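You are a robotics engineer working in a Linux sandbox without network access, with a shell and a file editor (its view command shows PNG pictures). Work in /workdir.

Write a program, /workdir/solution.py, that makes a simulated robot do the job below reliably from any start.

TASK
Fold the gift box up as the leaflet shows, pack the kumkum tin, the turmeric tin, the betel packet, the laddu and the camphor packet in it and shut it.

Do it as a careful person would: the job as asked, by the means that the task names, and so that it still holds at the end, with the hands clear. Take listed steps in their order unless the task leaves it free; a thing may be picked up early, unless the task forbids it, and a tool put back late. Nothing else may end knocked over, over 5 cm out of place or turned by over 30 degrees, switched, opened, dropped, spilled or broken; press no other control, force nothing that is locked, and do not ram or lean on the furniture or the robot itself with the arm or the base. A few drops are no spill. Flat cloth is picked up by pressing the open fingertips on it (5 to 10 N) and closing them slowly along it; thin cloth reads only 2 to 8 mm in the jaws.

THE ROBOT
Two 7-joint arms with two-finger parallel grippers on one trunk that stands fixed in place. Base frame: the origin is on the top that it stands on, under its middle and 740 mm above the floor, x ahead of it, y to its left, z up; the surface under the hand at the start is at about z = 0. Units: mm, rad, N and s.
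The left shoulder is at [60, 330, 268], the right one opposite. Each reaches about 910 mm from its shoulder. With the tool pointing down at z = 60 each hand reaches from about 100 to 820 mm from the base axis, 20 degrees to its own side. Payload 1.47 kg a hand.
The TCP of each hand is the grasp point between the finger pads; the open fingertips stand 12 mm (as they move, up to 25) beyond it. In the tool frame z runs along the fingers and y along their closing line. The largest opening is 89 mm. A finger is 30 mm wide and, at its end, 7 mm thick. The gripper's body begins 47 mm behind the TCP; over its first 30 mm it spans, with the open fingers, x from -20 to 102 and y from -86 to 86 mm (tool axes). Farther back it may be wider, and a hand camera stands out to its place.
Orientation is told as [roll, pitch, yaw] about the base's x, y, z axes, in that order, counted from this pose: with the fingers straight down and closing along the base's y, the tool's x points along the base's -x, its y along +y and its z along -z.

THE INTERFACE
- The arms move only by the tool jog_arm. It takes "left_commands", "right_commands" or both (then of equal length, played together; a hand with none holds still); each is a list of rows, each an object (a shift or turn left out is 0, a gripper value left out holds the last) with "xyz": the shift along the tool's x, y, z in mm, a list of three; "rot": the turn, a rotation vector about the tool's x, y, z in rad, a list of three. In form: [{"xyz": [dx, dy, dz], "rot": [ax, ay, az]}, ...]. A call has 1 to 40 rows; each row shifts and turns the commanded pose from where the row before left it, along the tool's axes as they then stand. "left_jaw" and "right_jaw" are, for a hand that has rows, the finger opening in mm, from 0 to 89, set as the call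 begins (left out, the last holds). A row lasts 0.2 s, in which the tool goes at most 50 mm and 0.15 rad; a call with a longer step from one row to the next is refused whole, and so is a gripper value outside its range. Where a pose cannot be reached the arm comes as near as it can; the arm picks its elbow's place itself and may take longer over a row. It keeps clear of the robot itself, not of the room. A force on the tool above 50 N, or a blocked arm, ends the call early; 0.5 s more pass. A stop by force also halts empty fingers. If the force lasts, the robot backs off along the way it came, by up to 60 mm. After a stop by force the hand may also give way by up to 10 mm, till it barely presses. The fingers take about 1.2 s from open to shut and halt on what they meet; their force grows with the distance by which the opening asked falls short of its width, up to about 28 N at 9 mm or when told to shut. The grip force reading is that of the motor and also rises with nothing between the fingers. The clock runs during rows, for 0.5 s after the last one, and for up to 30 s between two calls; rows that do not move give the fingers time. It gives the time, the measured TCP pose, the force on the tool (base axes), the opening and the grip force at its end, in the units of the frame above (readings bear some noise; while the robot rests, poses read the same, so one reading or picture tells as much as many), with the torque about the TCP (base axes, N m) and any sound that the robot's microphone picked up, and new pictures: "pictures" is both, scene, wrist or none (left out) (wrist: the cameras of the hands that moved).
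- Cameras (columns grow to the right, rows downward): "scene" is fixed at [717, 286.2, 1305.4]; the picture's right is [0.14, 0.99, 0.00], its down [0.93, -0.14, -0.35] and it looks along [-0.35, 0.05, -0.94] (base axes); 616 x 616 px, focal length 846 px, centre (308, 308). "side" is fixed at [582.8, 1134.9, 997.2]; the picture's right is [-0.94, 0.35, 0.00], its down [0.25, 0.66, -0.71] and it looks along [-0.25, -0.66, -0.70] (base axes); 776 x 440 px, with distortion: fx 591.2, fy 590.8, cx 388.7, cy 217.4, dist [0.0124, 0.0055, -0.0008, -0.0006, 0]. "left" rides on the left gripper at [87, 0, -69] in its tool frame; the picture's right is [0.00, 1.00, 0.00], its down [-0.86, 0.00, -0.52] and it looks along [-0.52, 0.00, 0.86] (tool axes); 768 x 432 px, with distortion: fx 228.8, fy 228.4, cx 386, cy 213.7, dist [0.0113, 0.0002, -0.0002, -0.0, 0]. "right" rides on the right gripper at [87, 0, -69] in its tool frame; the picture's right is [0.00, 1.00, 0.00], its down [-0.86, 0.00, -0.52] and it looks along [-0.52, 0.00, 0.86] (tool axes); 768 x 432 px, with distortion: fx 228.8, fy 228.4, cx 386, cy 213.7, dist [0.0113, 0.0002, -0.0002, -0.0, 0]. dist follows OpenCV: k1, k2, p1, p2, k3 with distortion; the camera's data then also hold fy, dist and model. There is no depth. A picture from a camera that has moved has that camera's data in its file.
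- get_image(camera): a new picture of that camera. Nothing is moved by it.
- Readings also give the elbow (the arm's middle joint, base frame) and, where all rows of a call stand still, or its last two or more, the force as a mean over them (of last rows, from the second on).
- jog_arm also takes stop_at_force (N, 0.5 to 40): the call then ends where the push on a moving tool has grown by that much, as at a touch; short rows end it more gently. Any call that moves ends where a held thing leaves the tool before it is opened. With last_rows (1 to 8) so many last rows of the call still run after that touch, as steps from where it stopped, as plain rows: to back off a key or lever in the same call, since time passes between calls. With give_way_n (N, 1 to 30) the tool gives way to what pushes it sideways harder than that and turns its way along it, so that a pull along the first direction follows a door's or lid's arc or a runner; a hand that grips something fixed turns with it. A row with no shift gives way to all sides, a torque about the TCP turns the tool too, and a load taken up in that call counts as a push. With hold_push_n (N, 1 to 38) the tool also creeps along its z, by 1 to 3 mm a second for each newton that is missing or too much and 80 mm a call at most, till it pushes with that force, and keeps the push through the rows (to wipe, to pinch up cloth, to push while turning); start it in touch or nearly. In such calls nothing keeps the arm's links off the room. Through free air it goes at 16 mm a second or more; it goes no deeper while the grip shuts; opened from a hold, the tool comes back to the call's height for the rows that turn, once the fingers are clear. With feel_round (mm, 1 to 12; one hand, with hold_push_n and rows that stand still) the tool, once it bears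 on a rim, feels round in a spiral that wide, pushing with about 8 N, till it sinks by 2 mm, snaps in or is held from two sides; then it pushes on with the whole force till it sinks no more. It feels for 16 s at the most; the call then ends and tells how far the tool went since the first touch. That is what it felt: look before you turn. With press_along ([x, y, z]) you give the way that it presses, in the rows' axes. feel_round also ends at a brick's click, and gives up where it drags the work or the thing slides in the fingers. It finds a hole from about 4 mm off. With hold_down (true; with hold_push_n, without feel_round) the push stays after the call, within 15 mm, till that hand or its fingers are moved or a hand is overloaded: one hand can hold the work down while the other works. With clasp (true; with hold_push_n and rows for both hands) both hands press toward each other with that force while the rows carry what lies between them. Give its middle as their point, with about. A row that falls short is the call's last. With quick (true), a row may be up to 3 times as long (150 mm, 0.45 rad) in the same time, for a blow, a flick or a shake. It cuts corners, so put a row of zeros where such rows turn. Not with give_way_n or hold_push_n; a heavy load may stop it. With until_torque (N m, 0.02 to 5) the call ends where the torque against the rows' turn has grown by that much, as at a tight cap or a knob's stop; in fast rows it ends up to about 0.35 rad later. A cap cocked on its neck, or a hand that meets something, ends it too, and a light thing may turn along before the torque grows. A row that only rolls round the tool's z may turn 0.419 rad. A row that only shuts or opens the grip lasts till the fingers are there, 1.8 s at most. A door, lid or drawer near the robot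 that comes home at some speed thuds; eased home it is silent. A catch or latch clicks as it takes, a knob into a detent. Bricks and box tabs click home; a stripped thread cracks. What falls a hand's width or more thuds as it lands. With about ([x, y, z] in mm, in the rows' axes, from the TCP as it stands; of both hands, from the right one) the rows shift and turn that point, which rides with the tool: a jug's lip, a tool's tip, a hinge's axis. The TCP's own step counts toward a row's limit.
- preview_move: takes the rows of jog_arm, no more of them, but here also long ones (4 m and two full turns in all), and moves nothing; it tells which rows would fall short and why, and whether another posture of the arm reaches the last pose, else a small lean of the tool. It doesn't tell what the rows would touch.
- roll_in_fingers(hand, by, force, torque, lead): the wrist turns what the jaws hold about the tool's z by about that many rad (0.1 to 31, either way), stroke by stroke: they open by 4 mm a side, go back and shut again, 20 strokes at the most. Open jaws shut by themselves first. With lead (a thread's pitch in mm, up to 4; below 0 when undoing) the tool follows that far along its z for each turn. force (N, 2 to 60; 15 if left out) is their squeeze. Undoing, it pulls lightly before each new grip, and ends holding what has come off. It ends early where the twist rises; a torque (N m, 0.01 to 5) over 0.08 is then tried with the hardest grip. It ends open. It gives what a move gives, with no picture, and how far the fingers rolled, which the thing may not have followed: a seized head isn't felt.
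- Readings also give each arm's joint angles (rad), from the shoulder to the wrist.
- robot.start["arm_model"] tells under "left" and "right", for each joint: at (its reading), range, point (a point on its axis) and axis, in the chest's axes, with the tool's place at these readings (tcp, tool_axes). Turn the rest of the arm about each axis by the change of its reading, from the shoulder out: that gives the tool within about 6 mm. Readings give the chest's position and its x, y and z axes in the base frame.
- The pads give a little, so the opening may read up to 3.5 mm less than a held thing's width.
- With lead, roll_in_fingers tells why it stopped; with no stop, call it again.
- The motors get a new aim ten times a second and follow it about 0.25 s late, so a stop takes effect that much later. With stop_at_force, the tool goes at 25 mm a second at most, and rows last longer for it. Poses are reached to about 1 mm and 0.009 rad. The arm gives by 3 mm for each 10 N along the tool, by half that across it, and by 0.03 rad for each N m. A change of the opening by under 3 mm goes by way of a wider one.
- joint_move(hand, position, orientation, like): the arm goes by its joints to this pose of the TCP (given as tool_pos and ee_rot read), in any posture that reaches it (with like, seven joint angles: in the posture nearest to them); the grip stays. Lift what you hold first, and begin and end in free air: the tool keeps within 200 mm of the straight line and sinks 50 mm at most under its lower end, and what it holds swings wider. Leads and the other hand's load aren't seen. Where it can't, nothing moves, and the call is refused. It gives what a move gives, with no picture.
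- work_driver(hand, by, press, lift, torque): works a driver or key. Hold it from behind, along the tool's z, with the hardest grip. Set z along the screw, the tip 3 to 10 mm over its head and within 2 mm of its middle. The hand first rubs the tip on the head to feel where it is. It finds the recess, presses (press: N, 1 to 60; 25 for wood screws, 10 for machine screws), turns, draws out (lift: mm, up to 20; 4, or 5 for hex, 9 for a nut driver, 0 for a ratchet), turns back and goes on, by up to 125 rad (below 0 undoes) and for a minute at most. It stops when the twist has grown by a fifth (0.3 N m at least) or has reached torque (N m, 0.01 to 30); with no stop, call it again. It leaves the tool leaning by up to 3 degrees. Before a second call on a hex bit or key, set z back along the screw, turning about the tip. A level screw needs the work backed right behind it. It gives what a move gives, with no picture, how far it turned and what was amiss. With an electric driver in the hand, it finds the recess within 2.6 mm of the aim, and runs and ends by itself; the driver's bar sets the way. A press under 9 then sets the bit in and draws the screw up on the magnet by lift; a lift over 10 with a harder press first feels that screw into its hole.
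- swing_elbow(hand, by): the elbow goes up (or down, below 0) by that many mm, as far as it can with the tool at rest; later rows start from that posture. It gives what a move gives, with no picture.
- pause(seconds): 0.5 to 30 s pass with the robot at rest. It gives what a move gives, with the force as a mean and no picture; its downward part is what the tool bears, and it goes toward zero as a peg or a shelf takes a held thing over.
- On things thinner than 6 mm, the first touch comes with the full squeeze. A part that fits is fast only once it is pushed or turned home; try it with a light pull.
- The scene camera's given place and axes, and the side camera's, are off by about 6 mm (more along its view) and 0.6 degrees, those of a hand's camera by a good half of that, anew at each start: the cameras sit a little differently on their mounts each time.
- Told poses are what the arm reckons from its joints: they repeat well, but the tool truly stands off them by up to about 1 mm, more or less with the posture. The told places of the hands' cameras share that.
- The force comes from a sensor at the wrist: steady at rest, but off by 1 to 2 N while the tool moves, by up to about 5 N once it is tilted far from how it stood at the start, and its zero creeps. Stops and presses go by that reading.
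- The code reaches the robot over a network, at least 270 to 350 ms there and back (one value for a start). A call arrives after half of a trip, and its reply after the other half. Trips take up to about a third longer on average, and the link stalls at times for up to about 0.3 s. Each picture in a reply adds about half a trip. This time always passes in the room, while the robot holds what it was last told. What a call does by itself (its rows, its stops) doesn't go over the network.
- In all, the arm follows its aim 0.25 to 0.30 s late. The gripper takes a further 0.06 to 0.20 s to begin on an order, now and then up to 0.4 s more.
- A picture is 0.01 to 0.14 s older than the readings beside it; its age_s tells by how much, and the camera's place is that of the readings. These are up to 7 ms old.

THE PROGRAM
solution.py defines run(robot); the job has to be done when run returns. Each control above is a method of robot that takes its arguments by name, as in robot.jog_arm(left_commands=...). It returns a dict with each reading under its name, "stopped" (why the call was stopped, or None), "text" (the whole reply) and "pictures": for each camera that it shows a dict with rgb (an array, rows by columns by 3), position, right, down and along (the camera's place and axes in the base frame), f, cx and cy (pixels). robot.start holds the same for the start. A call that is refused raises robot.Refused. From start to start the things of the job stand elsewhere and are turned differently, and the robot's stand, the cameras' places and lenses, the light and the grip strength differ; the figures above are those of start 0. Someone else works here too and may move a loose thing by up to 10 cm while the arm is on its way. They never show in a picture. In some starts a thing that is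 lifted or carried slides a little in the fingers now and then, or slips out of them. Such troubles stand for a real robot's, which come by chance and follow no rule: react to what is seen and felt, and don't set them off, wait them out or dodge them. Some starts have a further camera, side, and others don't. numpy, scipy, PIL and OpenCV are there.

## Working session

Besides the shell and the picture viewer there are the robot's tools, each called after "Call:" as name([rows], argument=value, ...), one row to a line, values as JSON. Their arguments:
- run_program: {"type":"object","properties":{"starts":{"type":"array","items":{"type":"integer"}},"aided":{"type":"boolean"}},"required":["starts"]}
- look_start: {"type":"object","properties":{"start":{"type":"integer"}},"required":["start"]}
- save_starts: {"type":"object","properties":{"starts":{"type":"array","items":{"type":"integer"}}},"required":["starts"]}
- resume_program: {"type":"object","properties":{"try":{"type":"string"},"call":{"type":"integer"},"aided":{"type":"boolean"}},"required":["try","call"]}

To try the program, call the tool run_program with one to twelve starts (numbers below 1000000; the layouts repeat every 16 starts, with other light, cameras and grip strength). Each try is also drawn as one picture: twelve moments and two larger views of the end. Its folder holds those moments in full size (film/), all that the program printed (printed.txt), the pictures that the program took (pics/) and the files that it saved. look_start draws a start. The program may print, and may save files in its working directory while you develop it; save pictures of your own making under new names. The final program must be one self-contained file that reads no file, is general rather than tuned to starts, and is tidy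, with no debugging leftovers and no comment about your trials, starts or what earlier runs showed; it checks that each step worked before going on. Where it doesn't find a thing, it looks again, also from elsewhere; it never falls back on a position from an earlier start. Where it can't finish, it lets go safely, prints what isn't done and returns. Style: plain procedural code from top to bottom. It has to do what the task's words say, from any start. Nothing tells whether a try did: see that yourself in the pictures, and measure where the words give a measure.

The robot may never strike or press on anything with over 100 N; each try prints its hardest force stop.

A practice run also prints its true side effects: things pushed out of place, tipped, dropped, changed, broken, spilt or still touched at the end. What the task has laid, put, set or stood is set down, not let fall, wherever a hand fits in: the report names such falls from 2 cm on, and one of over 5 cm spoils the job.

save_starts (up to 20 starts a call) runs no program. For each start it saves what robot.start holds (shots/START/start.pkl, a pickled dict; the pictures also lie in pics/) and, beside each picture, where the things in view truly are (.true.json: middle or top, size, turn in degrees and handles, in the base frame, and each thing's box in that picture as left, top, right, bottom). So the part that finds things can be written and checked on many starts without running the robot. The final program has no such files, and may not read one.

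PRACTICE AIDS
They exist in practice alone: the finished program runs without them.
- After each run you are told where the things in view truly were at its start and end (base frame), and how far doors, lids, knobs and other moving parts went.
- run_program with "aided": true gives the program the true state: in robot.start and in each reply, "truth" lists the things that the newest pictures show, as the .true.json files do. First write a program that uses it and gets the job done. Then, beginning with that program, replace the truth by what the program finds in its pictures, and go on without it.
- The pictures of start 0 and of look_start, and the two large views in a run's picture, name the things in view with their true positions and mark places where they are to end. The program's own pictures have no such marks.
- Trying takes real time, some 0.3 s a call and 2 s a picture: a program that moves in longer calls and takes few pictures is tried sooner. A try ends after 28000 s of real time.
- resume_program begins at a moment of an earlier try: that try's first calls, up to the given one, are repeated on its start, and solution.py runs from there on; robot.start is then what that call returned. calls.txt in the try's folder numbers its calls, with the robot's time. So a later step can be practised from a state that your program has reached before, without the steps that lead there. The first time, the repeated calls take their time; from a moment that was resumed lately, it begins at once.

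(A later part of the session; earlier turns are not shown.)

```bash
cd /workdir; cat dev/lib0.py dev/lib1.py
```

```text
import numpy as np, cv2, json, time
from scipy.spatial.transform import Rotation as Rot
np.set_printoptions(precision=1,suppress=True,linewidth=200)
DOWN=np.diag([-1.,1,-1])
S={}
def A(*v): return np.array(v,float)
def unit(v): v=np.asarray(v,float); return v/np.linalg.norm(v)
def rv(v): return Rot.from_rotvec(v).as_matrix()
def rz(a): return rv([0,0,a])
def ori(e): return Rot.from_euler('xyz',e).as_matrix()@DOWN
def eul(R): return Rot.from_matrix(R@DOWN).as_euler('xyz')
def frame(z,x):
    z=unit(z); x=np.asarray(x,float); x=unit(x-z*(x@z)); return np.stack([x,np.cross(z,x),z],1)
def meas(h): r=S['r']; return A(*r[h+'_tool_pos']),ori(r[h+'_ee_rot'])
def init(robot):
    S['robot']=robot; S['r']=robot.start; S['T']={}; S['n']=0
    for h in('left','right'): S[h]=meas(h)
    note(robot.start)
def note(r):
    S['r']={**S['r'],**r}
    t=r.get('truth')
    if t:
        if isinstance(t,dict): t=t['things']
        S['seen']=[x['name'] for x in t]
        for x in t: S['T'][x['name']]=x
    return r
def boxpose():
    g=S['T']['gift box']; return A(g['centre'][0],g['centre'][1],0),rz(np.radians(g['yaw']))
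def angles():
    g=S['T']['gift box']
    return f"box {g['centre']} yaw {g['yaw']} tilt {g['tilt']} | "+' '.join(f"{''.join(w[0] for w in n.split()[2:])}={S['T'][n]['now']:.0f}" for n in sorted(S['seen']) if 'now' in S['T'][n])
def rows_to(h,poses,step=45,turn=0.14):
    p,R=S[h]; rows=[]
    for q,Q in poses:
        w=Rot.from_matrix(R.T@Q).as_rotvec()
        n=max(1,int(np.ceil(max(np.linalg.norm(q-p)/step,np.linalg.norm(w)/turn)-1e-6)))
        d=(q-p)/n
        for k in range(n):
            rows.append({'xyz':(R.T@d).tolist(),'rot':(w/n).tolist()}); R=R@rv(w/n)
        p=q; R=Q
    return rows,(p,R)
def go(h,poses,jaw=None,step=45,turn=0.14,pics='none',still=0,quiet=False,**kw):
    rows,end=rows_to(h,poses,step,turn)
    rows+= [{'xyz':[0,0,0]}]*still
    while rows:
        part,rows=rows[:40],rows[40:]
        a={h+'_commands':part,**kw}
        if jaw is not None: a[h+'_jaw']=jaw
        if not rows and pics!='none': a['pictures']=pics
        r=note(S['robot'].jog_arm(**a)); S['n']+=1
        if r['stopped']: break
    S[h]=meas(h) if (r['stopped'] or 'hold_push_n' in kw) else end
    if not r['stopped'] and np.linalg.norm(meas(h)[0]-S[h][0])>5+0.8*np.linalg.norm(r[h+'_contact_force']):
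        print('SHORT',meas(h)[0]-S[h][0],[l for l in r['text'].split('\n') if not l.startswith(('left_','right_','chest','time'))],r[h+'_joint angles']); raise SystemExit
    if not quiet:
        m,M=meas(h)
        print(S['n'],h,'t',r['time_s'],'err',m-end[0],'rerr %.3f'%np.linalg.norm(Rot.from_matrix(M.T@end[1]).as_rotvec()),'pos',m,'F',r[h+'_contact_force'],'w',r[h+'_grip_width'],'stop',(r['stopped'] or '')[:50],[l for l in r['text'].split('\n') if 'sound' in l or 'heard' in l])
    return r
def jm(h,p,R,like=None):
    a=dict(hand=h,position=list(map(float,p)),orientation=eul(R).tolist())
    if like is not None: a['like']=like
    r=note(S['robot'].joint_move(**a)); S[h]=(np.array(p,float),R); S['n']+=1
    print(S['n'],'jm',h,r['time_s'],meas(h)[0]-p,r[h+'_joint angles'],r['stopped'])
    return r
def snap(*cams):
    seen=[]
    for c in cams:
        r=note(S['robot'].get_image(camera=c)); S['n']+=1; seen+=S.get('seen',[])
    S['seen']=list(set(seen))
    if S['T']: print(S['n'],'  ',angles())
    return r
def tip(w): return 12.1+np.sqrt(55**2-(w/2-8.9)**2)-41.9
EZ=A(0,0,1)
BASE={'left':A(60,330,0),'right':A(60,-330,0)}
def wrap(a): return (a+np.pi)%(2*np.pi)-np.pi
def lean(u,v,l): return frame(np.sin(l)*u-np.cos(l)*EZ,v)
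def split(h,p,R):
    z=R[:,2]; ax=np.cross(-EZ,z); t=ax/(np.linalg.norm(ax)+1e-12)*np.arccos(np.clip(-z[2],-1,1))
    x=rv(-t)@R[:,0]; d=p-247*z-BASE[h]
    return t,wrap(np.arctan2(x[1],x[0])-np.arctan2(d[1],d[0]))
def join(h,p,t,psi):
    z=rv(t)@-EZ; d=p-247*z-BASE[h]; a=psi+np.arctan2(d[1],d[0])
    return rv(t)@frame(-EZ,A(np.cos(a),np.sin(a),0))
def sweep(h,a,b):
    t0,s0=split(h,*a); t1,s1=split(h,*b)
    n=int(np.ceil(max(np.linalg.norm(b[0]-a[0])/45,(abs(s1-s0)+np.linalg.norm(t1-t0))/0.11,1)))
    out=[]
    for k in np.arange(1,n+1)/n:
        p=a[0]+k*(b[0]-a[0]); out.append((p,join(h,p,t0+k*(t1-t0),s0+k*(s1-s0))))
    return out
def travel(h,p,R,z=150,**kw):
    p0,R0=S[h]; a=(A(p0[0],p0[1],max(p0[2],z)),R0); b=(A(p[0],p[1],max(p[2],z)),R)
    return go(h,[a]+sweep(h,a,b)+[(p,R)],step=49,turn=0.148,**kw)
class Hinge:
    def __init__(s,h,o,u,v,name): s.h,s.o,s.u,s.v,s.name=h,o,u,v,name
    def M(s,x,z,l,w):
        R=lean(s.u,s.v,np.radians(l)); return s.o+s.u*x+EZ*z-tip(w)*R[:,2],R
    def P(s,x,z,l,w,k=7):
        p,R=s.M(x,z,l,w); l=np.radians(l)
        return p+(w/2+k)*(np.cos(l)*s.u+np.sin(l)*EZ),R
    def rep(s,t):
        h,u,o=s.h,s.u,s.o
        r=S['r']; m,M=meas(h); w=r[h+'_grip_width']; n=M[:,1]*np.sign(M[:,1]@u)
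        k=m+tip(w)*M[:,2]-o; F=A(*r[h+'_contact_force']); g=S['T'].get('gift box',{})
        print(S['n'],t,'tipmid %.1f %.1f'%(k@u,k[2]),'lean %.1f'%np.degrees(np.arcsin(n[2])),'w',w,'gf',r[h+'_gripper_force'],'F %.1f %.1f'%(F@u,F[2]),'M %.2f'%(A(*r[h+'_moment'])@np.cross(u,EZ)),(r['stopped'] or '')[14:60],g.get('centre'),g.get('tilt'),[S['T'].get('gift box '+q,{}).get('now') for q in s.name.split(',')],[l for l in r['text'].split('\n') if 'sound' in l or 'heard' in l])
    def do(s,t,poses,**kw):
        kw.setdefault('pics','wrist'); r=go(s.h,poses,quiet=True,**kw); s.rep(t); return r
    def w(s): return S['r'][s.h+'_grip_width']
def about(pose,o,axis,a):
    Q=rv(axis*np.radians(a)); return o+Q@(pose[0]-o),Q@pose[1]
PARK={'left':(A(330,480,300),rz(2.6)@DOWN),'right':(A(250,-600,300),rz(1.5)@DOWN)}
def psi_ok(h,pose): return abs(split(h,*pose)[1])
def hinge(h,pt,out,name):
    c,B=boxpose(); u=B@A(*out,0); o=c+B@A(*pt,0); v=np.cross(EZ,u)
    if v@(o-BASE[h])<0: v=-v
    return Hinge(h,o,u,v,name)
def raise_panel(H,L,top=40,hold=20,pics='none'):
    h=H.h; ax=np.cross(H.u,EZ); x0=L+5-96
    travel(h,*H.P(x0,14,0.3,89),jaw=89,quiet=True,z=120)
    H.do('press',[H.P(x0,-5,0.3,89)],still=1,step=10,pics=pics)
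    H.do('pinch',[H.P(x0,-5,0.3,84)],jaw=73,still=2,pics=pics)
    H.do('tilt',[H.P(x0+1,-6,8,80),H.P(x0+2,-6,16,78)],turn=0.08,still=4,pics='wrist')
    H.do('free',[H.P(x0+2,8,12,89)],jaw=89,still=0,pics=pics)
    H.o=H.o-3*H.u
    w=L+10
    H.do('open',[H.M(L/2,18,3,w)],jaw=w,still=1,pics='wrist')
    H.do('press',[H.M(L/2,-5,0,w)],still=0,step=12,pics=pics)
    H.do('pinch',[H.M(L/2,-3,0,52)],jaw=0,still=2,pics=pics)
    H.do('lift',[H.M(L/2,L*0.3,0,12)],step=5,pics='wrist')
    m,M=meas(h); k=m+tip(H.w())*M[:,2]-H.o
    th=0.3
    for _ in range(20): th=np.arcsin(np.clip((k[2]+H.w()*np.tan(th)-3)/L,0,0.8))
    H.o=H.o+H.u*(k@H.u+H.w()/2-L*np.cos(th)); print('theta',np.degrees(th),H.o)
    p0=S[h]
    H.do('lean',[about(p0,H.o+1.5*EZ,ax,l) for l in range(8,41,8)],turn=0.145,still=3,pics='wrist')
    H.do('open',[],jaw=70,still=2,pics=pics)
    H.do('free',[H.M(L*0.4,50,10,70),H.M(L*0.4,30,0,70),H.M(L*0.4,6,0,70)],pics='wrist')
    H.do('close',[H.M(L*0.4,10,0,70)],jaw=0,still=1,pics=pics)
    H.do('up',[H.M(L*0.3,18,0,3)],step=4,pics='wrist')
    m,M=meas(h); H.o=H.o+H.u*((m-H.o)@H.u); p0=H.M(0,17,0,3)
    H.do('over',[about(p0,H.o+1.5*EZ,ax,l) for l in np.linspace(0,top,6)],turn=0.145,still=hold,pics='wrist')
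    H.do('back',[about(p0,H.o+1.5*EZ,ax,l) for l in np.linspace(top,0,6)],turn=0.145,pics=pics)
    H.do('open',[],jaw=40,still=1,pics=pics)
    H.do('up',[H.M(0,110,0,3)],pics='wrist')
def ear(h,sx,sy,top=155,pitch=2.0):
    c,B=boxpose(); name=('right' if sx>0 else 'left')+(' back' if sy>0 else ' front')+' ear'
    u=B@A(sx,0,0); e=B@A(0,sy,0); o=c+B@A(sx*101.6,sy*61,0); sg=sx*sy
    best=None
    for v in (e,-e):
        H=Hinge(h,o,u,v,name+','+name.split()[0]+' side')
        p,R=H.M(0,27,0,3); p0=(p+e*36,R)
        a=split(h,*p0)[1]; worst=max(abs(a),abs(a+sg*np.radians(top)))
        if best is None or worst<best[0]: best=(worst,H,p0)
    _,H,p0=best
    travel(h,p0[0]+u*5+EZ*50,p0[1],jaw=40,quiet=True,z=120)
    H.do('down',[(p0[0]+u*5,p0[1])],pics='none')
    H.do('pinch',[p0],jaw=0,still=2,pics='none')
    path=[]
    for a in np.linspace(0,top,20):
        q=about(p0,o,EZ*sg,a)
        path.append(about(q,o,np.cross(e,EZ),pitch))
    H.do('roll',path,turn=0.148,still=15)
    H.do('back',[about(p0,o,EZ*sg,a) for a in np.linspace(top,90,9)],turn=0.148,pics='none')
    H.do('open',[],jaw=30,still=1,pics='none')
    H.do('up',[(S[h][0]+EZ*90,S[h][1])])
def shift(h,sx,c2,yaw2):
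    c,B=boxpose(); B2=rz(np.radians(yaw2)); best=None
    for sv in (1,-1):
        H=Hinge(h,c+B@A(sx*101.6,0,0),B@A(sx,0,0),B@A(0,sv,0),'left side'); G=Hinge(h,c2+B2@A(sx*101.6,0,0),B2@A(sx,0,0),B2@A(0,sv,0),'left side')
        a=split(h,*H.M(0,20,0,3))[1]; b=split(h,*G.M(0,20,0,3))[1]
        worst=max(abs(a),abs(b))+10*(abs(a-b)>np.pi)
        if best is None or worst<best[0]: best=(worst,H,G)
    _,H,G=best
    travel(h,*H.M(5,20,0,3),jaw=44,quiet=True,z=120)
    H.do('pinch',[H.M(0,19,0,3)],jaw=0,still=2,pics='none')
    H.do('move',[H.M(0,24,0,3)]+sweep(h,H.M(0,24,0,3),G.M(0,24,0,3))+[G.M(0,19,0,3)],step=25,turn=0.1,pics='none')
    G.do('open',[],jaw=40,still=1,pics='none')
    G.do('up',[G.M(0,110,0,3)])
def hold(h,pt,cam,N=20):
    c,B=boxpose(); R=frame(-EZ,B@A(*cam,0)); p=c+B@A(*pt,3+24.5)
    travel(h,p+EZ*6,R,jaw=0,quiet=True,z=140)
    go(h,[(p-EZ*8,R)],step=1,stop_at_force=3)
    go(h,[],still=12,hold_push_n=N,hold_down=True)
def front1(h,xw=57,L=109):
    c,B=boxpose(); H=Hinge(h,c+B@A(xw,-64,0),B@A(0,-1,0),B@A(np.sign(xw),0,0),'front wall,wall top,inner wall')
    w=40
    def Ap(x,z,l=0,w=w):
        p,R=H.M(x,z,l,w); l=np.radians(l); return p-w/2*(np.cos(l)*H.u+np.sin(l)*EZ),R
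    travel(h,*Ap(L+6,8,-4.5),jaw=w,quiet=True,z=140)
    H.do('touch',[Ap(L+6,-6,-4.5)],step=1,stop_at_force=3,pics='none')
    m,M=meas(h); z0=(m-Ap(L+6,0,-4.5)[0])[2]; print('z0',z0)
    H.do('in',[Ap(L+6,z0+0.5,-4.5),Ap(L-4,z0+0.5,-4.5)],step=5,still=1)
    def Q(d):
        t=np.radians(d); pre=4*np.clip((70-d)/20,0,1)
        return Ap(L*np.cos(t)-pre+1.5*np.sin(t),z0+0.5+L*np.sin(t)-np.clip(d-45,0,45)/45*22,-4.5*max(0,1-d/20))
    for a,b in ((0,10),(10,25),(25,45),(45,70),(70,90)):
        H.do('th%d'%b,[Q(d) for d in np.arange(a+5,b+1,5)])
    def T(d,r=33):
        t=np.radians(d); return Ap(-3.5+r*np.cos(t)+3*np.sin(t),52.5+r*np.sin(t)-3*np.cos(t))
    for a,b in ((90,120),(120,150),(150,180)):
        H.do('top%d'%b,[T(d) for d in np.arange(a+10,b+1,10)])
    return H
def pitch(h,sx,sy,ang=45,yp=38):
    c,B=boxpose(); e=B@A(0,sy,0)
    H=Hinge(h,c+B@A(sx*101.6,sy*yp,0),B@A(sx,0,0),-e,'front wall,back wall,left side,right side')
    print('psi',split(h,*H.M(0,20,0,3)))
    travel(h,*H.M(5,16,0,3),jaw=44,quiet=True,z=120)
    H.do('pinch',[H.M(0,14,0,3)],jaw=0,still=2,pics='none')
    p0=S[h]; o=c+e*64-EZ*0; ax=np.cross(EZ,e)
    for a in (10,20,30,40,ang):
        H.do('p%d'%a,[about(p0,o,ax,a)],turn=0.1,still=10*(a==ang))
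    H.do('back',[about(p0,o,ax,a) for a in np.linspace(ang,0,7)],turn=0.148)
    H.do('open',[],jaw=40,still=1,pics='none')
    H.do('up',[H.M(0,110,0,3)])
def overbend(h,pt,out,name,top=57,zt=18):
    H=hinge(h,pt,out,name); ax=np.cross(H.u,EZ)
    travel(h,*H.M(5,zt+1,0,3),jaw=44,quiet=True,z=120)
    p0=H.M(0,zt,0,3)
    H.do('pinch',[p0],jaw=0,still=2,pics='none')
    H.do('over',[about(p0,H.o+1.5*EZ,ax,l) for l in np.linspace(0,top,8)],turn=0.145,still=20,pics='both')
    H.do('back',[about(p0,H.o+1.5*EZ,ax,l) for l in np.linspace(top,0,8)],turn=0.145,pics='none')
    H.do('open',[],jaw=40,still=1,pics='none')
    H.do('up',[H.M(0,110,0,3)])
def front2(h,xw=57,L=109,th0=24):
    c,B=boxpose(); H=Hinge(h,c+B@A(xw,-64,0),B@A(0,-1,0),B@A(np.sign(xw),0,0),'front wall,wall top,inner wall,left front ear,right front ear,left side,right side')
    def K(x,z): return H.M(x+7,z,0,0)
    travel(h,*K(L+8,22),jaw=0,quiet=True,z=140)
    def Q(d):
        t=np.radians(d); return K(L*np.cos(t)+1.5*np.sin(t),1.5+L*np.sin(t)-24)
    H.do('at',[Q(th0)],step=2,stop_at_force=2)
    for a,b in ((25,90),):
        H.do('th%d'%b,[Q(d) for d in np.arange(a+5,b+1,5)])
    def T(d,r=32):
        t=np.radians(d); return K(-3.5*(d-90)/90+r*np.cos(t)+1.5*np.sin(t),52.5+3.5*np.sin(t)+r*np.sin(t)-1.5*np.cos(t))
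    for a,b in ((90,120),(120,150),(150,180)):
        H.do('top%d'%b,[T(d) for d in np.arange(a+10,b+1,10)])
    return H
def hold2(h,pt,cam,N=24,w=89,ln=0):
    c,B=boxpose(); d=B@A(*cam,0); l=np.radians(ln); R=frame(-EZ*np.cos(l)-d*np.sin(l),d); p=c+B@A(*pt,3)-tip(w)*R[:,2]+EZ*15*np.sin(l)
    travel(h,p+EZ*6,R,jaw=w,quiet=True,z=140)
    go(h,[(p-EZ*8,R)],step=1,stop_at_force=3)
    for _ in range(4):
        f=S['r'][h+'_contact_force'][2]
        if f>N-3: return
        r=go(h,[(S[h][0]-EZ*min(6,(N-f)/2.5),R)],step=2,still=1)
        if r['stopped']: break
    raise SystemExit
def front3(h,xw=57,L=109,th0=24):
    c,B=boxpose(); u=B@A(0,-1,0); H=Hinge(h,c+B@A(xw,-64,0),u,B@A(np.sign(xw),0,0),'front wall,wall top,inner wall,left front ear,right front ear,left side,right side')
    R=frame(-EZ,u)
    def K(x,z): return H.o+u*x+EZ*(z+24.4),R
    def do(t,poses,**kw):
        kw.setdefault('pics','wrist'); r=go(h,poses,quiet=True,**kw); m,M=meas(h); k=m+24.4*M[:,2]-H.o; F=A(*r[h+'_contact_force']); g=S['T']['gift box']
        print(S['n'],t,'tip %.1f %.1f'%(k@u,k[2]),'err',m-S[h][0],'F %.1f %.1f'%(F@u,F[2]),(r['stopped'] or '')[14:60],g['centre'],g['yaw'],[S['T'].get('gift box '+q,{}).get('now') for q in H.name.split(',')],[l for l in r['text'].split('\n') if 'sound' in l or 'heard' in l or 'click' in l])
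    travel(h,*K(L+15+8,22),jaw=0,quiet=True,z=140)
    def Q(d):
        t=np.radians(d); return K(15+L*np.cos(t)+1.5*np.sin(t),1.5+L*np.sin(t)-24+8*(d-24)/66)
    do('at',[Q(th0)],step=2,stop_at_force=2)
    do('th90',[Q(d) for d in np.arange(30,91,5)])
    def T(d,r=39):
        t=np.radians(d); return K(15-7*(d-90)/90+r*np.cos(t)+1.5*np.sin(t),52.5+3.5*np.sin(t)+r*np.sin(t)-1.5*np.cos(t))
    for a,b in ((90,140),(140,180)):
        do('top%d'%b,[T(d) for d in np.arange(a+10,b+1,10)])
    def U(d,r=30):
        t=np.radians(d); return K(-15-7-r*np.cos(t)-1.5*np.sin(t),52.5-r*np.sin(t)+1.5*np.cos(t))
    do('slide',[U(0)],step=6)
    for a,b in ((0,30),(30,60),(60,80),(80,90),(90,100)):
        do('in%d'%b,[U(d) for d in np.arange(a+10,b+1,10)],still=2*(b>80))
    do('off',[K(-40,25),K(-40,110)],step=20)
def front4(h,xw=60,L=109,th0=24):
    c,B=boxpose(); u=B@A(0,-1,0); H=Hinge(h,c+B@A(xw,-64,0),u,B@A(np.sign(xw),0,0),'front wall,wall top,inner wall,left front ear,right front ear,left side,right side')
    def K(x,z,l=0,side=1):
        p,R=H.M(x,z,l,0); l=np.radians(l); return p+side*7*(np.cos(l)*u+np.sin(l)*EZ),R
    def do(t,poses,**kw):
        kw.setdefault('pics','wrist'); r=go(h,poses,quiet=True,**kw); m,M=meas(h); k=m+24.4*M[:,2]-H.o; F=A(*r[h+'_contact_force']); g=S['T']['gift box']
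        print(S['n'],t,'tip %.1f %.1f'%(k@u,k[2]),'err',m-S[h][0],'F %.1f %.1f'%(F@u,F[2]),(r['stopped'] or '')[14:60],g['centre'],g['yaw'],[S['T'].get('gift box '+q,{}).get('now') for q in H.name.split(',')],[l for l in r['text'].split('\n') if 'sound' in l or 'heard' in l or 'click' in l])
    travel(h,*K(L+12,22),jaw=0,quiet=True,z=140)
    def Q(d):
        t=np.radians(d); return K(L*np.cos(t)+1.5*np.sin(t),1.5+L*np.sin(t)-24+12*(d-24)/66)
    do('at',[Q(th0)],step=2,stop_at_force=2)
    do('th90',[Q(d) for d in np.arange(30,91,5)])
    def T(d,r=39):
        t=np.radians(d); return K(-7*(d-90)/90+r*np.cos(t)+1.5*np.sin(t),52.5+3.5*np.sin(t)+r*np.sin(t)-1.5*np.cos(t))
    do('top170',[T(d) for d in np.arange(100,171,10)])
    return do,K
def flatten(h,pt,out,name,L=51.4,top=158,e=12,ln=44,g=11):
    H=hinge(h,pt,out,name); ax=np.cross(H.u,EZ); r=L-e
    travel(h,*H.M(3,r+1.5,0,3),jaw=36,quiet=True,z=120)
    p0=H.M(0,r+1.5,0,3)
    H.do('pinch',[p0],jaw=0,still=2,pics='none')
    H.do('over',[about(p0,H.o+1.5*EZ,ax,l) for l in np.linspace(0,ln,7)],turn=0.145)
    def U(d):
        t=np.radians(d); l=np.radians(ln); x=r*np.cos(t)+1.5*np.sin(t); z=1.5+r*np.sin(t)-1.5*np.cos(t)
        return H.M(x-g/2*np.cos(l),z-g/2*np.sin(l),ln,g)
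    H.do('loose',[U(90+ln)],jaw=g,still=2)
    H.do('push',[U(d) for d in np.linspace(90+ln,top,5)],still=15)
    H.do('back',[U(d) for d in np.linspace(top,90+ln,3)]+[about(H.M(0,r+1.5,0,g),H.o+1.5*EZ,ax,l) for l in np.linspace(ln,0,7)],turn=0.145,pics='none')
    H.do('open',[],jaw=30,still=1,pics='none')
    H.do('up',[H.M(0,110,0,3)])
def front5(h,xw=0,L=106.5,th0=24):
    c,B=boxpose(); u=B@A(0,-1,0); o=c+B@A(xw,-64,0); names='front wall,wall top,inner wall,left front ear,right front ear,left side,right side'
    def K(x,z,side=1,l=0):
        l=np.radians(l); R=frame(-EZ*np.cos(l)-u*np.sin(l),u); return o+u*x+EZ*z+side*15*R[:,0]-24.4*R[:,2],R
    def do(t,poses,**kw):
        kw.setdefault('pics','wrist'); r=go(h,poses,quiet=True,**kw); m,M=meas(h); k=m+24.4*M[:,2]-o; F=A(*r[h+'_contact_force']); g=S['T']['gift box']; a=[S['T'].get('gift box '+q,{}).get('now') if 'gift box '+q in S['seen'] else None for q in names.split(',')]
        print(S['n'],t,'tip %.1f %.1f'%(k@u,k[2]),'err',m-S[h][0],'F %.1f %.1f'%(F@u,F[2]),(r['stopped'] or '')[14:60],g['centre'],g['yaw'],a,[l for l in r['text'].split('\n') if 'sound' in l or 'heard' in l or 'click' in l])
    travel(h,*K(L+12,22),jaw=0,quiet=True,z=140)
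    def Q(d):
        t=np.radians(d); return K(L*np.cos(t)+1.5*np.sin(t),1.5+L*np.sin(t)-24+14*(d-24)/66)
    do('at',[Q(th0)],step=2,stop_at_force=2,pics='none')
    do('th90',[Q(d) for d in np.arange(30,91,5)])
    def T(d):
        t=np.radians(d); r=np.interp(d,[90,130,145],[39,45,49]); over=np.interp(d,[145,170],[0,10])
        return K(-7*(d-90)/90+r*np.cos(t)+1.5*np.sin(t)-over,52.5+4.5*np.sin(t)+r*np.sin(t)-1.5*np.cos(t),1,np.interp(d,[120,170],[0,5]))
    do('top140',[T(d) for d in np.arange(100,141,10)])
    do('top170',[T(d) for d in np.arange(150,171,10)])
    return do,K
def squeeze(h,xw=60):
    c,B=boxpose(); u=B@A(0,-1,0); H=Hinge(h,c+B@A(xw,-64,0),u,B@A(np.sign(xw),0,0),'front wall,wall top,inner wall,left front ear,right front ear,left side,right side')
    def O(x,z,w): return H.M(x-w/2,z,0,w)
    w=80
    travel(h,*O(44,20,w),jaw=w,quiet=True,z=125); H.rep('at')
    H.do('raise',[O(51*np.cos(t)+1.5,20+51*(np.sin(t)-np.sin(0.89)),w) for t in np.linspace(0.89,np.pi/2,7)],step=8)
    H.do('w64',[O(1.5,31,64)],jaw=64,still=1,step=5)
    H.do('w52',[O(1.5,31,57)],jaw=52,still=2,step=5)
    H.do('down',[O(1.5,21,55)],jaw=49,still=1,step=4)
    H.do('down',[O(1.5,12,50)],jaw=44,still=1,step=4)
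    H.do('down',[O(1.5,7,40)],jaw=34,still=1,step=4)
    H.do('down',[O(1.5,7,28)],jaw=22,still=1,step=4)
    H.do('shut',[O(1.5,7,12)],jaw=0,still=6,step=4)
    print(S['r']['text'])
    return H,O
def squeeze(h,xw=60):
    c,B=boxpose(); u=B@A(0,-1,0); H=Hinge(h,c+B@A(xw,-64,0),u,B@A(np.sign(xw),0,0),'front wall,wall top,inner wall,left front ear,right front ear,left side,right side')
    def O(x,z,w,l=0): a=np.radians(l); return H.M(x-w/2*np.cos(a),z-w/2*np.sin(a),l,w)
    w=80
    travel(h,*O(44,29,w),jaw=w,quiet=True,z=125)
    H.do('raise',[O(51*np.cos(t)+1.5,29+51*(np.sin(t)-np.sin(0.89)),w) for t in np.linspace(0.89,np.pi/2,7)],step=8)
    H.do('lean',[O(1.5,40,w,l) for l in (-8,-16,-24,-32,-35)])
    H.do('w44',[O(1.5,40,60,-35),O(1.5,41,44,-35)],jaw=44,still=2,step=8)
    H.do('a0',[O(1.5,42,44,-27),O(1.5,42,44,-20)])
    H.do('a20',[O(3,38,44,-17),O(4,34,44,-14)])
    H.do('a40',[O(7,31,44,-9),O(11,29,44,-4)])
    H.do('a55',[O(17,25,44,0)],step=4)
    H.do('w26',[O(5,22,26,0)],jaw=26,step=3,still=1)
    H.do('low',[O(3,9,26,0)],step=4,still=1)
    H.do('shut',[O(1.5,8,12)],jaw=0,still=6,step=4)
    return H,O
def move(h,c2,yaw2):
    c,B=boxpose(); B2=rz(np.radians(yaw2)); best=None
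    for sv in (1,-1):
        H=Hinge(h,c+B@A(0,-60.5,0),B@A(0,-1,0),B@A(sv,0,0),'front wall'); G=Hinge(h,c2+B2@A(0,-60.5,0),B2@A(0,-1,0),B2@A(sv,0,0),'front wall')
        a=split(h,*H.M(0,20,0,3))[1]; b=split(h,*G.M(0,20,0,3))[1]
        worst=max(abs(a),abs(b))+10*(abs(a-b)>np.pi)
        if best is None or worst<best[0]: best=(worst,H,G)
    _,H,G=best
    travel(h,*H.M(0,20,0,10),jaw=40,quiet=True,z=120)
    H.do('pinch',[],jaw=0,still=2,pics='none')
    H.do('move',[H.M(0,23,0,10)]+sweep(h,H.M(0,23,0,10),G.M(0,23,0,10))+[G.M(0,20,0,10)],step=25,turn=0.1,pics='none')
    G.do('open',[],jaw=40,still=1,pics='none')
    G.do('up',[G.M(0,110,0,3)])
def stage1(H,L,jaw,zs,ls):
    h=H.h; x0=L+5-89
    def I(x,z,l,w): return H.P(x,z,l,w,0)
    travel(h,*I(x0,11,0,89),jaw=89,quiet=True,z=120)
    H.do('touch',[I(x0,-6,0,89)],step=1,stop_at_force=3,pics='none')
    z0=(meas(h)[0]-I(x0,0,0,89)[0])[2]; print('z0',z0)
    H.do('press',[I(x0,z0-3,0,89)],still=1,pics='none')
    H.do('pinch',[I(x0+3,z0-6,0,80)],jaw=jaw,still=4,pics='wrist')
    for z,l in zip(zs,ls):
        H.do('tilt',[I(x0+6,z0+z,l,74)],turn=0.08,still=1,pics='wrist')
    H.do('free',[I(x0+2,12,12,89)],jaw=89,still=0,pics='wrist')
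def stage23(H,L,top,hold=5,pics='none'):
    h=H.h; ax=np.cross(H.u,EZ); w=L+10
    H.do('open',[H.M(L/2,18,3,w)],jaw=w,still=1,pics='wrist')
    H.do('press',[H.M(L/2,-3,0,w)],still=0,step=12,pics=pics)
    H.do('pinch',[H.M(L/2,-3,0,52)],jaw=0,still=2,pics=pics)
    H.do('lift',[H.M(L/2,L*0.3,0,12)],step=5,pics='wrist')
    m,M=meas(h); k=m+tip(H.w())*M[:,2]-H.o
    th=0.3
    for _ in range(20): th=np.arcsin(np.clip((k[2]+H.w()*np.tan(th)-3)/L,0,0.8))
    H.o=H.o+H.u*(k@H.u+H.w()/2-L*np.cos(th)); print('theta',np.degrees(th),H.o)
    p0=S[h]
    H.do('lean',[about(p0,H.o+1.5*EZ,ax,l) for l in range(8,41,8)],turn=0.145,still=3,pics='wrist')
    H.do('open',[],jaw=70,still=2,pics=pics)
    H.do('free',[H.M(L*0.4,50,10,70),H.M(L*0.4,30,0,70),H.M(L*0.4,6,0,70)],pics='wrist')
    H.do('close',[H.M(L*0.4,10,0,70)],jaw=0,still=1,pics=pics)
    H.do('up',[H.M(L*0.3,18,0,3)],step=4,pics='wrist')
    m,M=meas(h); H.o=H.o+H.u*((m-H.o)@H.u); p0=H.M(0,17,0,3)
    H.do('over',[about(p0,H.o+1.5*EZ,ax,l) for l in np.linspace(0,top,6)],turn=0.145,still=hold,pics='wrist')
    H.do('back',[about(p0,H.o+1.5*EZ,ax,l) for l in np.linspace(top,0,6)],turn=0.145,pics=pics)
    H.do('open',[],jaw=40,still=1,pics=pics)
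    H.do('up',[H.M(0,110,0,3)],pics='wrist')
```

```bash
cd /workdir; for f in lib2 kin e34 e37 e45 e47 e48 common mont; do echo "#### $f"; cat dev/$f.py; done
```

```text
#### lib2
def sweep(h,a,b):
    t0,s0=split(h,*a); t1,s1=split(h,*b)
    j=S['r'][h+'_joint angles'][6]*(1 if h=='left' else -1); s0=j+wrap(s0-j)
    def pol(p): d=p-BASE[h]; return A(np.hypot(d[0],d[1]),np.arctan2(d[1],d[0]),p[2])
    c0,c1=pol(a[0]),pol(b[0]); d=c1-c0
    n=int(np.ceil(max(np.linalg.norm([d[0],d[1]*max(c0[0],c1[0]),d[2]])/45,(abs(s1-s0+d[1])+np.linalg.norm(t1-t0))/0.13,1)))
    out=[]
    for k in np.arange(1,n+1)/n:
        c=c0+k*d; p=BASE[h]+A(c[0]*np.cos(c[1]),c[0]*np.sin(c[1]),c[2]); out.append((p,join(h,p,t0+k*(t1-t0),s0+k*(s1-s0))))
    return out
class Box:
    def __init__(s,c=None,yaw=None):
        s.c,s.B=boxpose() if c is None else (c,rz(np.radians(yaw)))
    def __call__(s,k,cam,w=0,d=(0,0,-1)):
        R=s.B@frame(d,cam); return s.c+s.B@A(*k)-tip(w)*R[:,2],R
    def turn(s,pose,pt,axis,a): return about(pose,s.c+s.B@A(*pt),s.B@A(*axis),a)
    def do(s,h,t,poses,**kw):
        r=go(h,poses,quiet=True,**kw); s.rep(h,t); return r
    def rep(s,h,t):
        r=S['r']; m,M=meas(h); w=r[h+'_grip_width']; k=s.B.T@(m+tip(w)*M[:,2]-s.c)
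        print(S['n'],h[0],t,'t',r['time_s'],'tip',k,'F',s.B.T@A(*r[h+'_contact_force']),'w',w,(r['stopped'] or '')[14:70],[l for l in r['text'].split('\n') if 'heard' in l], angles() if r.get('pictures') else '')
def bez(sx): return 'right' if sx>0 else 'left'
def wing(h,b,sx,top=150,yl=64,z=120):
    H=A(sx*97,yl,z)
    def Q(d):
        t=np.radians(d); e=A(sx*np.cos(t),-np.sin(t),0); n=A(sx*np.sin(t),np.cos(t),0)
        if d<=90: return b(H+30*e+8.5*n,e)
        return b(H+np.interp(d,[90,125],[15,33])*e+1.5*n+A(sx*7,-15,0),(0,-1,0))
    p=Q(0); p=(p[0]+b.B@A(4,16,0)*1,p[1])
    travel(h,*p,jaw=0,z=290,quiet=True); b.rep(h,'behind')
    b.do(h,'w90',[Q(d) for d in np.linspace(0,90,12)],turn=0.149,pics='both')
    b.do(h,'wtop',[Q(d) for d in np.linspace(100,top,6)],still=8,pics='both')
    b.do(h,'off',[Q(120),b(H+A(sx*15,-65,0),(0,-1,0)),b(H+A(sx*30,-70,130),(0,-1,0))],pics='both')
#### kin
SIDE={'left':1,'right':-1}
def posture(h,p,R):
    p=np.asarray(p,float); R=np.asarray(R,float); z=R[...,2]; c=p-247*z-BASE[h]-268*EZ
    def nrm(v): return v/(np.linalg.norm(v,axis=-1,keepdims=True)+1e-9)
    def dot(a,b): return (a*b).sum(-1)
    f=nrm(c*A(1,1,0)); m=f
    for _ in range(8):
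        m=nrm(m+nrm(f-dot(f,z)[...,None]*z)); w=c-76*m
        az=np.arctan2(w[...,1],w[...,0]); r=np.hypot(w[...,0],w[...,1]); d=np.hypot(r,w[...,2]); el=np.arctan2(w[...,2],r)
        up=el+np.arccos(np.clip((297.7**2+d*d-351.2**2)/(2*297.7*d),-1,1))
        fo=el-np.arccos(np.clip((351.2**2+d*d-297.7**2)/(2*351.2*d),-1,1))-0.2225
        e=np.stack([np.cos(az),np.sin(az),0*az],-1); f=e*np.cos(fo)[...,None]+EZ*np.sin(fo)[...,None]
    j2=np.pi/2-up-0.1773; j4=np.pi/2-fo-j2
    n=np.cross(EZ,e); a6=np.cross(m,z); s=SIDE[h]
    j5=np.arctan2(dot(np.cross(n,a6),-f),dot(n,a6)); j6=np.arctan2(dot(f,m),dot(f,z)); j7=np.arctan2(dot(np.cross(m,R[...,0]),-z),dot(m,R[...,0]))
    return np.stack([-s*az,j2,0*az,j4,s*j5,j6,s*j7],-1),d
def J(h): return A(*S['r'][h+'_joint angles'])
def jmp(h,p,R):
    q,_=posture(h,p,R); t=S['r']['time_s']
    r=note(S['robot'].joint_move(hand=h,position=list(map(float,p)),orientation=eul(R).tolist(),like=q.tolist())); S[h]=(np.array(p,float),R); S['n']+=1
    if r['stopped'] or S.get('v'): print(S['n'],'jm',h,'dt %.1f'%(r['time_s']-t),meas(h)[0]-p,np.degrees(q),np.degrees(J(h)),r['stopped'])
def travel(h,p,R,z=150,jaw=None,quiet=True,**kw):
    p0,R0=S[h]
    if p0[2]<z-1 or jaw is not None: go(h,[(A(p0[0],p0[1],max(p0[2],z)),R0)],quiet=True,jaw=jaw,still=1*(p0[2]>=z-1))
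    jmp(h,A(p[0],p[1],max(p[2],z)),R)
    if p[2]<z: return go(h,[(p,R)],quiet=True,**kw)
def wing(h,b,sx,top=157,yl=64,z=122,mode=0):
    H=A(sx*97,yl,z)
    if mode==0: cam,d,hx,hy=(0,-1,0),(-sx*np.sin(0.28),0,-np.cos(0.28)),7,15
    else: cam,d,hx,hy=(sx,0,0),(0,np.sin(0.4),-np.cos(0.4)),15,7
    def Q(a):
        t=np.radians(a); e=A(sx*np.cos(t),-np.sin(t),0); n=A(sx*np.sin(t),np.cos(t),0)
        off=A(sx*hx,hy*np.interp(a,[70,110],[1,-1]),0)
        r=np.interp(a,[0,60,90,125],[31,33,26,33])
        return b(H+r*e+1.5*n+off,cam,0,d)
    p=Q(0); p=(p[0]+b.B@A(sx*2,16,0)*1,p[1])
    travel(h,*p,jaw=0,z=290,quiet=True); b.rep(h,'behind')
    b.do(h,'w90',[Q(a) for a in np.linspace(0,90,7)],turn=0.149)
    b.do(h,'wtop',[Q(a) for a in np.linspace(100,top,6)],still=8,pics='wrist')
    b.do(h,'off',[Q(120),b(H+A(sx*25,-65,0),cam,0,d),b(H+A(sx*40,-70,130),cam,0,d)],pics='both')
def closing(b,Ah,Bh):
    def sn(a): return np.sin(np.radians(a))
    def cs(a): return np.cos(np.radians(a))
    def K(y,z,l): return b((0,y+15*cs(l),z-15*sn(l)),(0,1,0),0,(0,-sn(l),-cs(l)))
    def Lid(lam,s): return K(64-s*cs(lam)+1.5*sn(lam),52.5+s*sn(lam)+1.5*cs(lam),min(20,lam-8))
    def Fa(y,z,l=0): return b((0,y-15*cs(l),z-15*sn(l)),(0,-1,0),0,(0,sn(l),-cs(l)))
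    def lam():
        m,M=meas(Bh); k=b.B.T@(m+24.4*M[:,2]-15*M[:,0]-b.c); return np.degrees(np.arctan2(k[2]-54,64-k[1]))
    return sn,cs,K,Lid,Fa,lam
def wing(h,b,sx,tops=((165,15),),yl=64,z=122,mode=0):
    H=A(sx*97,yl,z)
    if mode==0: cam,d,hx,hy=(0,-1,0),(-sx*0.28,0.17,-0.95),7,15
    else: cam,d,hx,hy=(sx,0,0),(0,np.sin(0.6),-np.cos(0.6)),15,6
    def Q(a):
        t=np.radians(a); e=A(sx*np.cos(t),-np.sin(t),0); n=A(sx*np.sin(t),np.cos(t),0)
        off=A(sx*hx,hy*np.interp(a,[70,110],[1,-1]),0)
        r=np.interp(a,[0,60,90,125],[31,33,26,33])
        return b(H+r*e+1.5*n+off,cam,0,d)
    p=Q(0); p=(p[0]+b.B@A(sx*2,16+10*mode,0)*1,p[1])
    travel(h,*p,jaw=0,z=290,quiet=True); b.rep(h,'behind')
    b.do(h,'w90',[Q(a) for a in np.linspace(0,90,7)],turn=0.149)
    for top,hold in tops:
        b.do(h,'wtop',[Q(a) for a in np.linspace(100,top,6)],still=hold,pics='wrist')
        b.do(h,'rel',[Q(120),b(H+A(sx*35,-45,0),cam,0,d)],still=3,pics='wrist')
    b.do(h,'off',[b(H+A(sx*40,-70,130),cam,0,d)])
#### e34
def run(robot):
    init(robot); snap('right')
    do,K=front4('left',60)
    do('in',[K(x,z,l,-1) for x,z,l in ((-27,54,0),(-24,46,0),(-22,36,3),(-20,27,6),(-17,21,9),(-12,22,12))],step=6)
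    do('off',[K(-35,30),K(-40,125)],step=20)
    H,O=squeeze('left')
    print(S['r']['text'])
    H.do('open',[O(8,8,26)],jaw=26,still=3)
    snap('scene','right')
#### e37
def run(robot):
    init(robot); snap('left','right')
    def txt(): print([l for l in S['r']['text'].split('\n') if not l.startswith(('left_','right_','chest','time','left joints'))])
    p,R=S['right']
    go('right',[(p+EZ*130,R)]); txt()
    S['right']=meas('right'); travel('right',*PARK['right'],z=200)
    h='left'; xw=0
    c,B=boxpose(); u=B@A(0,-1,0); H=Hinge(h,c+B@A(xw,-64,0),u,B@A(1,0,0),'front wall,wall top,inner wall,left front ear,right front ear,left side,right side')
    go(h,[H.M(-6,75,0,0)],jaw=0,still=4)
    H.do('touch',[H.M(-6,45,0,0)],step=1,stop_at_force=3); txt()
    for k in range(7):
        r=H.do('press',[(S[h][0]-EZ*3,S[h][1])],still=3); txt()
        if r[h+'_contact_force'][2]>36: break
    H.do('up',[H.M(-6,100,0,0)]); txt()
    snap('scene')
#### e45
def run(robot):
    init(robot); snap('left')
    b=Box(); g=Box(A(285,-65,0),-110); L,R='left','right'
    cam=(-1,0,0)
    travel(L,*b((-50,-60.5,20),cam,10),jaw=40,z=120,quiet=True)
    b.do(L,'pinch',[],jaw=0,still=2)
    p0=g((-50,-60.5,20),cam,10)
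    g.do(L,'move',[b((-50,-60.5,23),cam,10)]+sweep(L,b((-50,-60.5,23),cam,10),g((-50,-60.5,23),cam,10))+[p0],step=25,turn=0.1)
    b=g
    b.do(L,'pitch',[b.turn(p0,(0,64,0),(-1,0,0),a) for a in np.linspace(0,55,8)],turn=0.149,still=5)
    b.do(L,'back',[b.turn(p0,(0,64,0),(-1,0,0),a) for a in np.linspace(55,0,8)],turn=0.149,pics='scene')
    w=50; th0=max(S['T']['gift box back wall']['now'],9)
    def E(d,over,gap=0):
        t=np.radians(d); return b((58,64+211*np.cos(t)+gap-w/2,1.5+211*np.sin(t)-over),(1,0,0),w)
    travel(R,*E(th0,30,12),jaw=w,z=200,quiet=True); b.rep(R,'at')
    b.do(R,'up98',[E(d,np.interp(d,[th0,60],[30,20]),-1) for d in np.linspace(th0,98,16)],still=3)
    b.do(R,'deep',[E(90,22),E(90,52)],pics='none')
    b.do(R,'pinch',[b((58,64,212.5-55),(1,0,0),3)],jaw=0,still=5,step=5,pics='scene')
    b.do(L,'open',[],jaw=36,still=2)
    wing(L,b,-1,mode=1)
    travel(L,*b((-58,64,212.5-55),cam,3),jaw=36,z=275,quiet=True); b.rep(L,'at')
    b.do(L,'pinch',[],jaw=0,still=3)
    b.do(R,'open',[],jaw=30,still=2)
    b.do(R,'up',[b((58,64,250),(1,0,0),3)])
    wing(R,b,1)
    travel(R,*b((50,-72,20),(1,0,0),50),jaw=50,z=260); b.rep(R,'at')
    b.do(R,'pinch',[b((50,-60.5,20),(1,0,0),10)],jaw=0,still=2,step=3)
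    b.do(L,'open',[],jaw=14,still=2)
    p0=b((-58,64,212.5-33),cam,3)
    b.do(L,'up',[p0]); b.do(L,'pinch',[],jaw=0,still=2)
    def F(y,z,l):
        p,Q=b.turn(p0,(0,64,170.5),(1,0,0),l); return p+b.B@A(0,y-64,z-170.5),Q
    def G(th,l): t=np.radians(th); return F(64+169*np.cos(t),1.5+169*np.sin(t),l)
    b.do(L,'low',[G(t,l) for t,l in zip(np.linspace(90,25,8),np.linspace(0,15,8))])
    b.do(L,'roll',[G(t,l) for t,l in zip(np.linspace(25,22,5),np.linspace(15,48,5))],still=5)
    b.do(L,'back',[G(t,l) for t,l in zip(np.linspace(22,45,6),np.linspace(48,15,6))])
    b.do(L,'open',[],jaw=30,still=2)
    p,Q=S[L]
    b.do(L,'off',[(p-Q[:,2]*60,Q),(p-Q[:,2]*60+EZ*60,Q)],pics='both')
    travel(L,*Box(A(350,150,0),-110)((0,0,250),(-1,0,0)),jaw=0,z=260)
    b.do(R,'open',[],jaw=36,still=2)
    sn,cs,K,Lid,Fa,lam=closing(b,L,R)
    def C(a,gap=0): return K(64+169*cs(a)+2+gap-22*sn(20),1.5+169*sn(a)-22*cs(20),20)
    travel(R,*C(42,20),jaw=0,z=230); b.rep(R,'behind')
    travel(L,*Fa(-72,40,22),z=150); b.do(L,'stop',[Fa(-66,40,22)])
    b.do(R,'c70',[C(a) for a in np.linspace(42,70,6)])
    b.do(R,'c92',[K(64+r*cs(a)+1.5,1.5+r*sn(a),20) for a,r in zip(np.linspace(72,92,6),np.linspace(146,110,6))])
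    b.do(R,'l62',[Lid(l,s) for l,s in zip(np.linspace(82,62,4),np.linspace(57,54,4))],pics='both')
    b.do(R,'l48',[Lid(l,52) for l in np.linspace(58,48,4)],pics='both'); print(lam())
    b.do(R,'l38',[Lid(l,52) for l in np.linspace(45,38,3)],pics='both'); print(lam())
    b.do(R,'l30',[Lid(l,52) for l in np.linspace(35,27,3)],pics='both'); print(lam())
    snap('side')
#### e47
def run(robot):
    init(robot)
    b=Box(A(285,-65,0),-110); L,R='left','right'; cam=(-1,0,0)
    travel(L,*b((-58,64,212.5-55),cam,3),jaw=36,z=275,quiet=True); b.rep(L,'at')
    b.do(L,'pinch',[],jaw=0,still=3)
    b.do(R,'open',[],jaw=30,still=2)
    b.do(R,'up',[b((58,64,250),(1,0,0),3)])
    wing(R,b,1,tops=((170,12),))
    travel(R,*b((50,-72,20),(1,0,0),50),jaw=50,z=260); b.rep(R,'at')
    b.do(R,'pinch',[b((50,-60.5,20),(1,0,0),10)],jaw=0,still=2,step=3)
    b.do(L,'open',[],jaw=14,still=2)
    p0=b((-58,64,212.5-33),cam,3)
    b.do(L,'up',[p0]); b.do(L,'pinch',[],jaw=0,still=2)
    def F(y,z,l):
        p,Q=b.turn(p0,(0,64,170.5),(1,0,0),l); return p+b.B@A(0,y-64,z-170.5),Q
    def G(th,l): t=np.radians(th); return F(64+169*np.cos(t),1.5+169*np.sin(t),l)
    b.do(L,'low',[G(t,l) for t,l in zip(np.linspace(90,25,8),np.linspace(0,15,8))])
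    b.do(L,'roll',[G(t,l) for t,l in zip(np.linspace(25,22,5),np.linspace(15,48,5))],still=5)
    b.do(L,'back',[G(t,l) for t,l in zip(np.linspace(22,45,6),np.linspace(48,15,6))])
    b.do(L,'open',[],jaw=30,still=2)
    p,Q=S[L]
    b.do(L,'off',[(p-Q[:,2]*60,Q),(p-Q[:,2]*60+EZ*60,Q)],pics='both')
    travel(L,*Box(A(350,150,0),-110)((0,0,250),(-1,0,0)),jaw=0,z=260)
    b.do(R,'open',[],jaw=36,still=2)
    sn,cs,K,Lid,Fa,lam=closing(b,L,R)
    def C(a,gap=0): return K(64+169*cs(a)+2+gap-22*sn(20),1.5+169*sn(a)-22*cs(20),20)
    travel(R,*C(42,20),jaw=0,z=230); b.rep(R,'behind')
    travel(L,*Fa(-72,40,22),z=150); b.do(L,'stop',[Fa(-66,40,22)])
    b.do(R,'c70',[C(a) for a in np.linspace(42,70,6)])
    b.do(R,'c92',[K(64+r*cs(a)+1.5,1.5+r*sn(a),20) for a,r in zip(np.linspace(72,92,6),np.linspace(146,110,6))])
    b.do(R,'l62',[Lid(l,s) for l,s in zip(np.linspace(82,62,4),np.linspace(57,54,4))])
    b.do(R,'l48',[Lid(l,52) for l in np.linspace(58,48,4)],pics='both'); print(lam())
    b.do(R,'l38',[Lid(l,52) for l in np.linspace(45,38,3)],pics='both'); print(lam())
    b.do(R,'l30',[Lid(l,52) for l in np.linspace(35,27,3)],pics='both'); print(lam())
    b.do(L,'out',[Fa(-88,48,15),Fa(-92,80)],pics='both')
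    snap('side')
#### e48
def run(robot):
    init(robot)
    b=Box(A(283,-66,0),-110); L,R='left','right'
    sn,cs,K,Lid,Fa,lam=closing(b,L,R)
    def T(a,over=13): return Fa(-39+ -42*cs(a)-1.5*sn(a),110.5-42*sn(a)-over)
    b.do(L,'t29',[T(29)],pics='none')
    b.do(L,'t50',[T(a) for a in (36,43,50)],pics='both'); b.rep(R,'B'); print(lam())
    b.do(L,'t76',[T(a,12) for a in (58,66,72,77)],pics='both'); b.rep(R,'B'); print(lam())
    b.do(R,'l22',[Lid(l,52) for l in (25,21)],pics='both'); print(lam()); b.rep(L,'A')
    b.do(R,'l16',[Lid(l,52) for l in (18,15)],pics='both'); print(lam()); b.rep(L,'A')
    b.do(L,'away',[Fa(-75,62),Fa(-90,140)],pics='both'); print(lam())
    b.do(R,'l5',[Lid(l,52) for l in (10,5)],pics='scene'); print(lam())
    b.do(R,'l-4',[Lid(l,52) for l in (0,-4)],pics='scene'); print(lam())
    b.do(R,'up',[Lid(l,52) for l in (5,15,30)],still=10,pics='both'); print(lam())
    snap('side')
#### common
import json,pickle,glob
import numpy as np, cv2
def load(i):
    s=pickle.load(open(f'/workdir/shots/{i}/start.pkl','rb'))
    T={}
    for f in glob.glob(f'/workdir/shots/{i}/pics/*.true.json'):
        for t in json.load(open(f))['things']: T[t['name']]=t
    return s,T
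def proj(p,P):
    P=np.asarray(P,float)-np.array(p['position'])
    z=P@np.array(p['along']); x=P@np.array(p['right'])/z; y=P@np.array(p['down'])/z
    d=p.get('dist')
    if d is not None:
        r2=x*x+y*y; k=1+d[0]*r2+d[1]*r2**2+d[4]*r2**3
        x,y=x*k+2*d[2]*x*y+d[3]*(r2+2*x*x), y*k+d[2]*(r2+2*y*y)+2*d[3]*x*y
    return np.stack([p['cx']+p['f']*x,p['cy']+p.get('fy',p['f'])*y],-1)
def rect(p,o,u,v,ur,vr,res):
    U,V=np.meshgrid(np.arange(ur[0],ur[1],res),np.arange(vr[0],vr[1],res if vr[1]>vr[0] else -res))
    P=np.array(o)+U[...,None]*np.array(u)+V[...,None]*np.array(v)
    q=proj(p,P).astype(np.float32)
    return cv2.remap(p['rgb'],q[...,0],q[...,1],cv2.INTER_CUBIC)
def save(n,im): cv2.imwrite(n,im[...,::-1])
def loadpic(f):
    p=json.load(open(f[:-4]+'.json')); p['rgb']=cv2.imread(f)[...,::-1].copy(); return p
#### mont
import sys,cv2,numpy as np
# usage: mont.py out cols height files...
out,cols,H=sys.argv[1],int(sys.argv[2]),int(sys.argv[3])
ims=[]
for f in sys.argv[4:]:
    im=cv2.imread(f); im=cv2.resize(im,(int(im.shape[1]*H/im.shape[0]),H),interpolation=cv2.INTER_CUBIC if H>im.shape[0] else cv2.INTER_AREA)
    cv2.putText(im,f.split('/')[-1][:-4],(4,18),0,0.6,(0,0,255),2); ims.append(im)
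rows=[np.hstack(ims[i:i+cols]) for i in range(0,len(ims),cols)]
W=max(r.shape[1] for r in rows)
cv2.imwrite(out,np.vstack([np.pad(r,((0,0),(0,W-r.shape[1]),(0,0))) for r in rows]))
```

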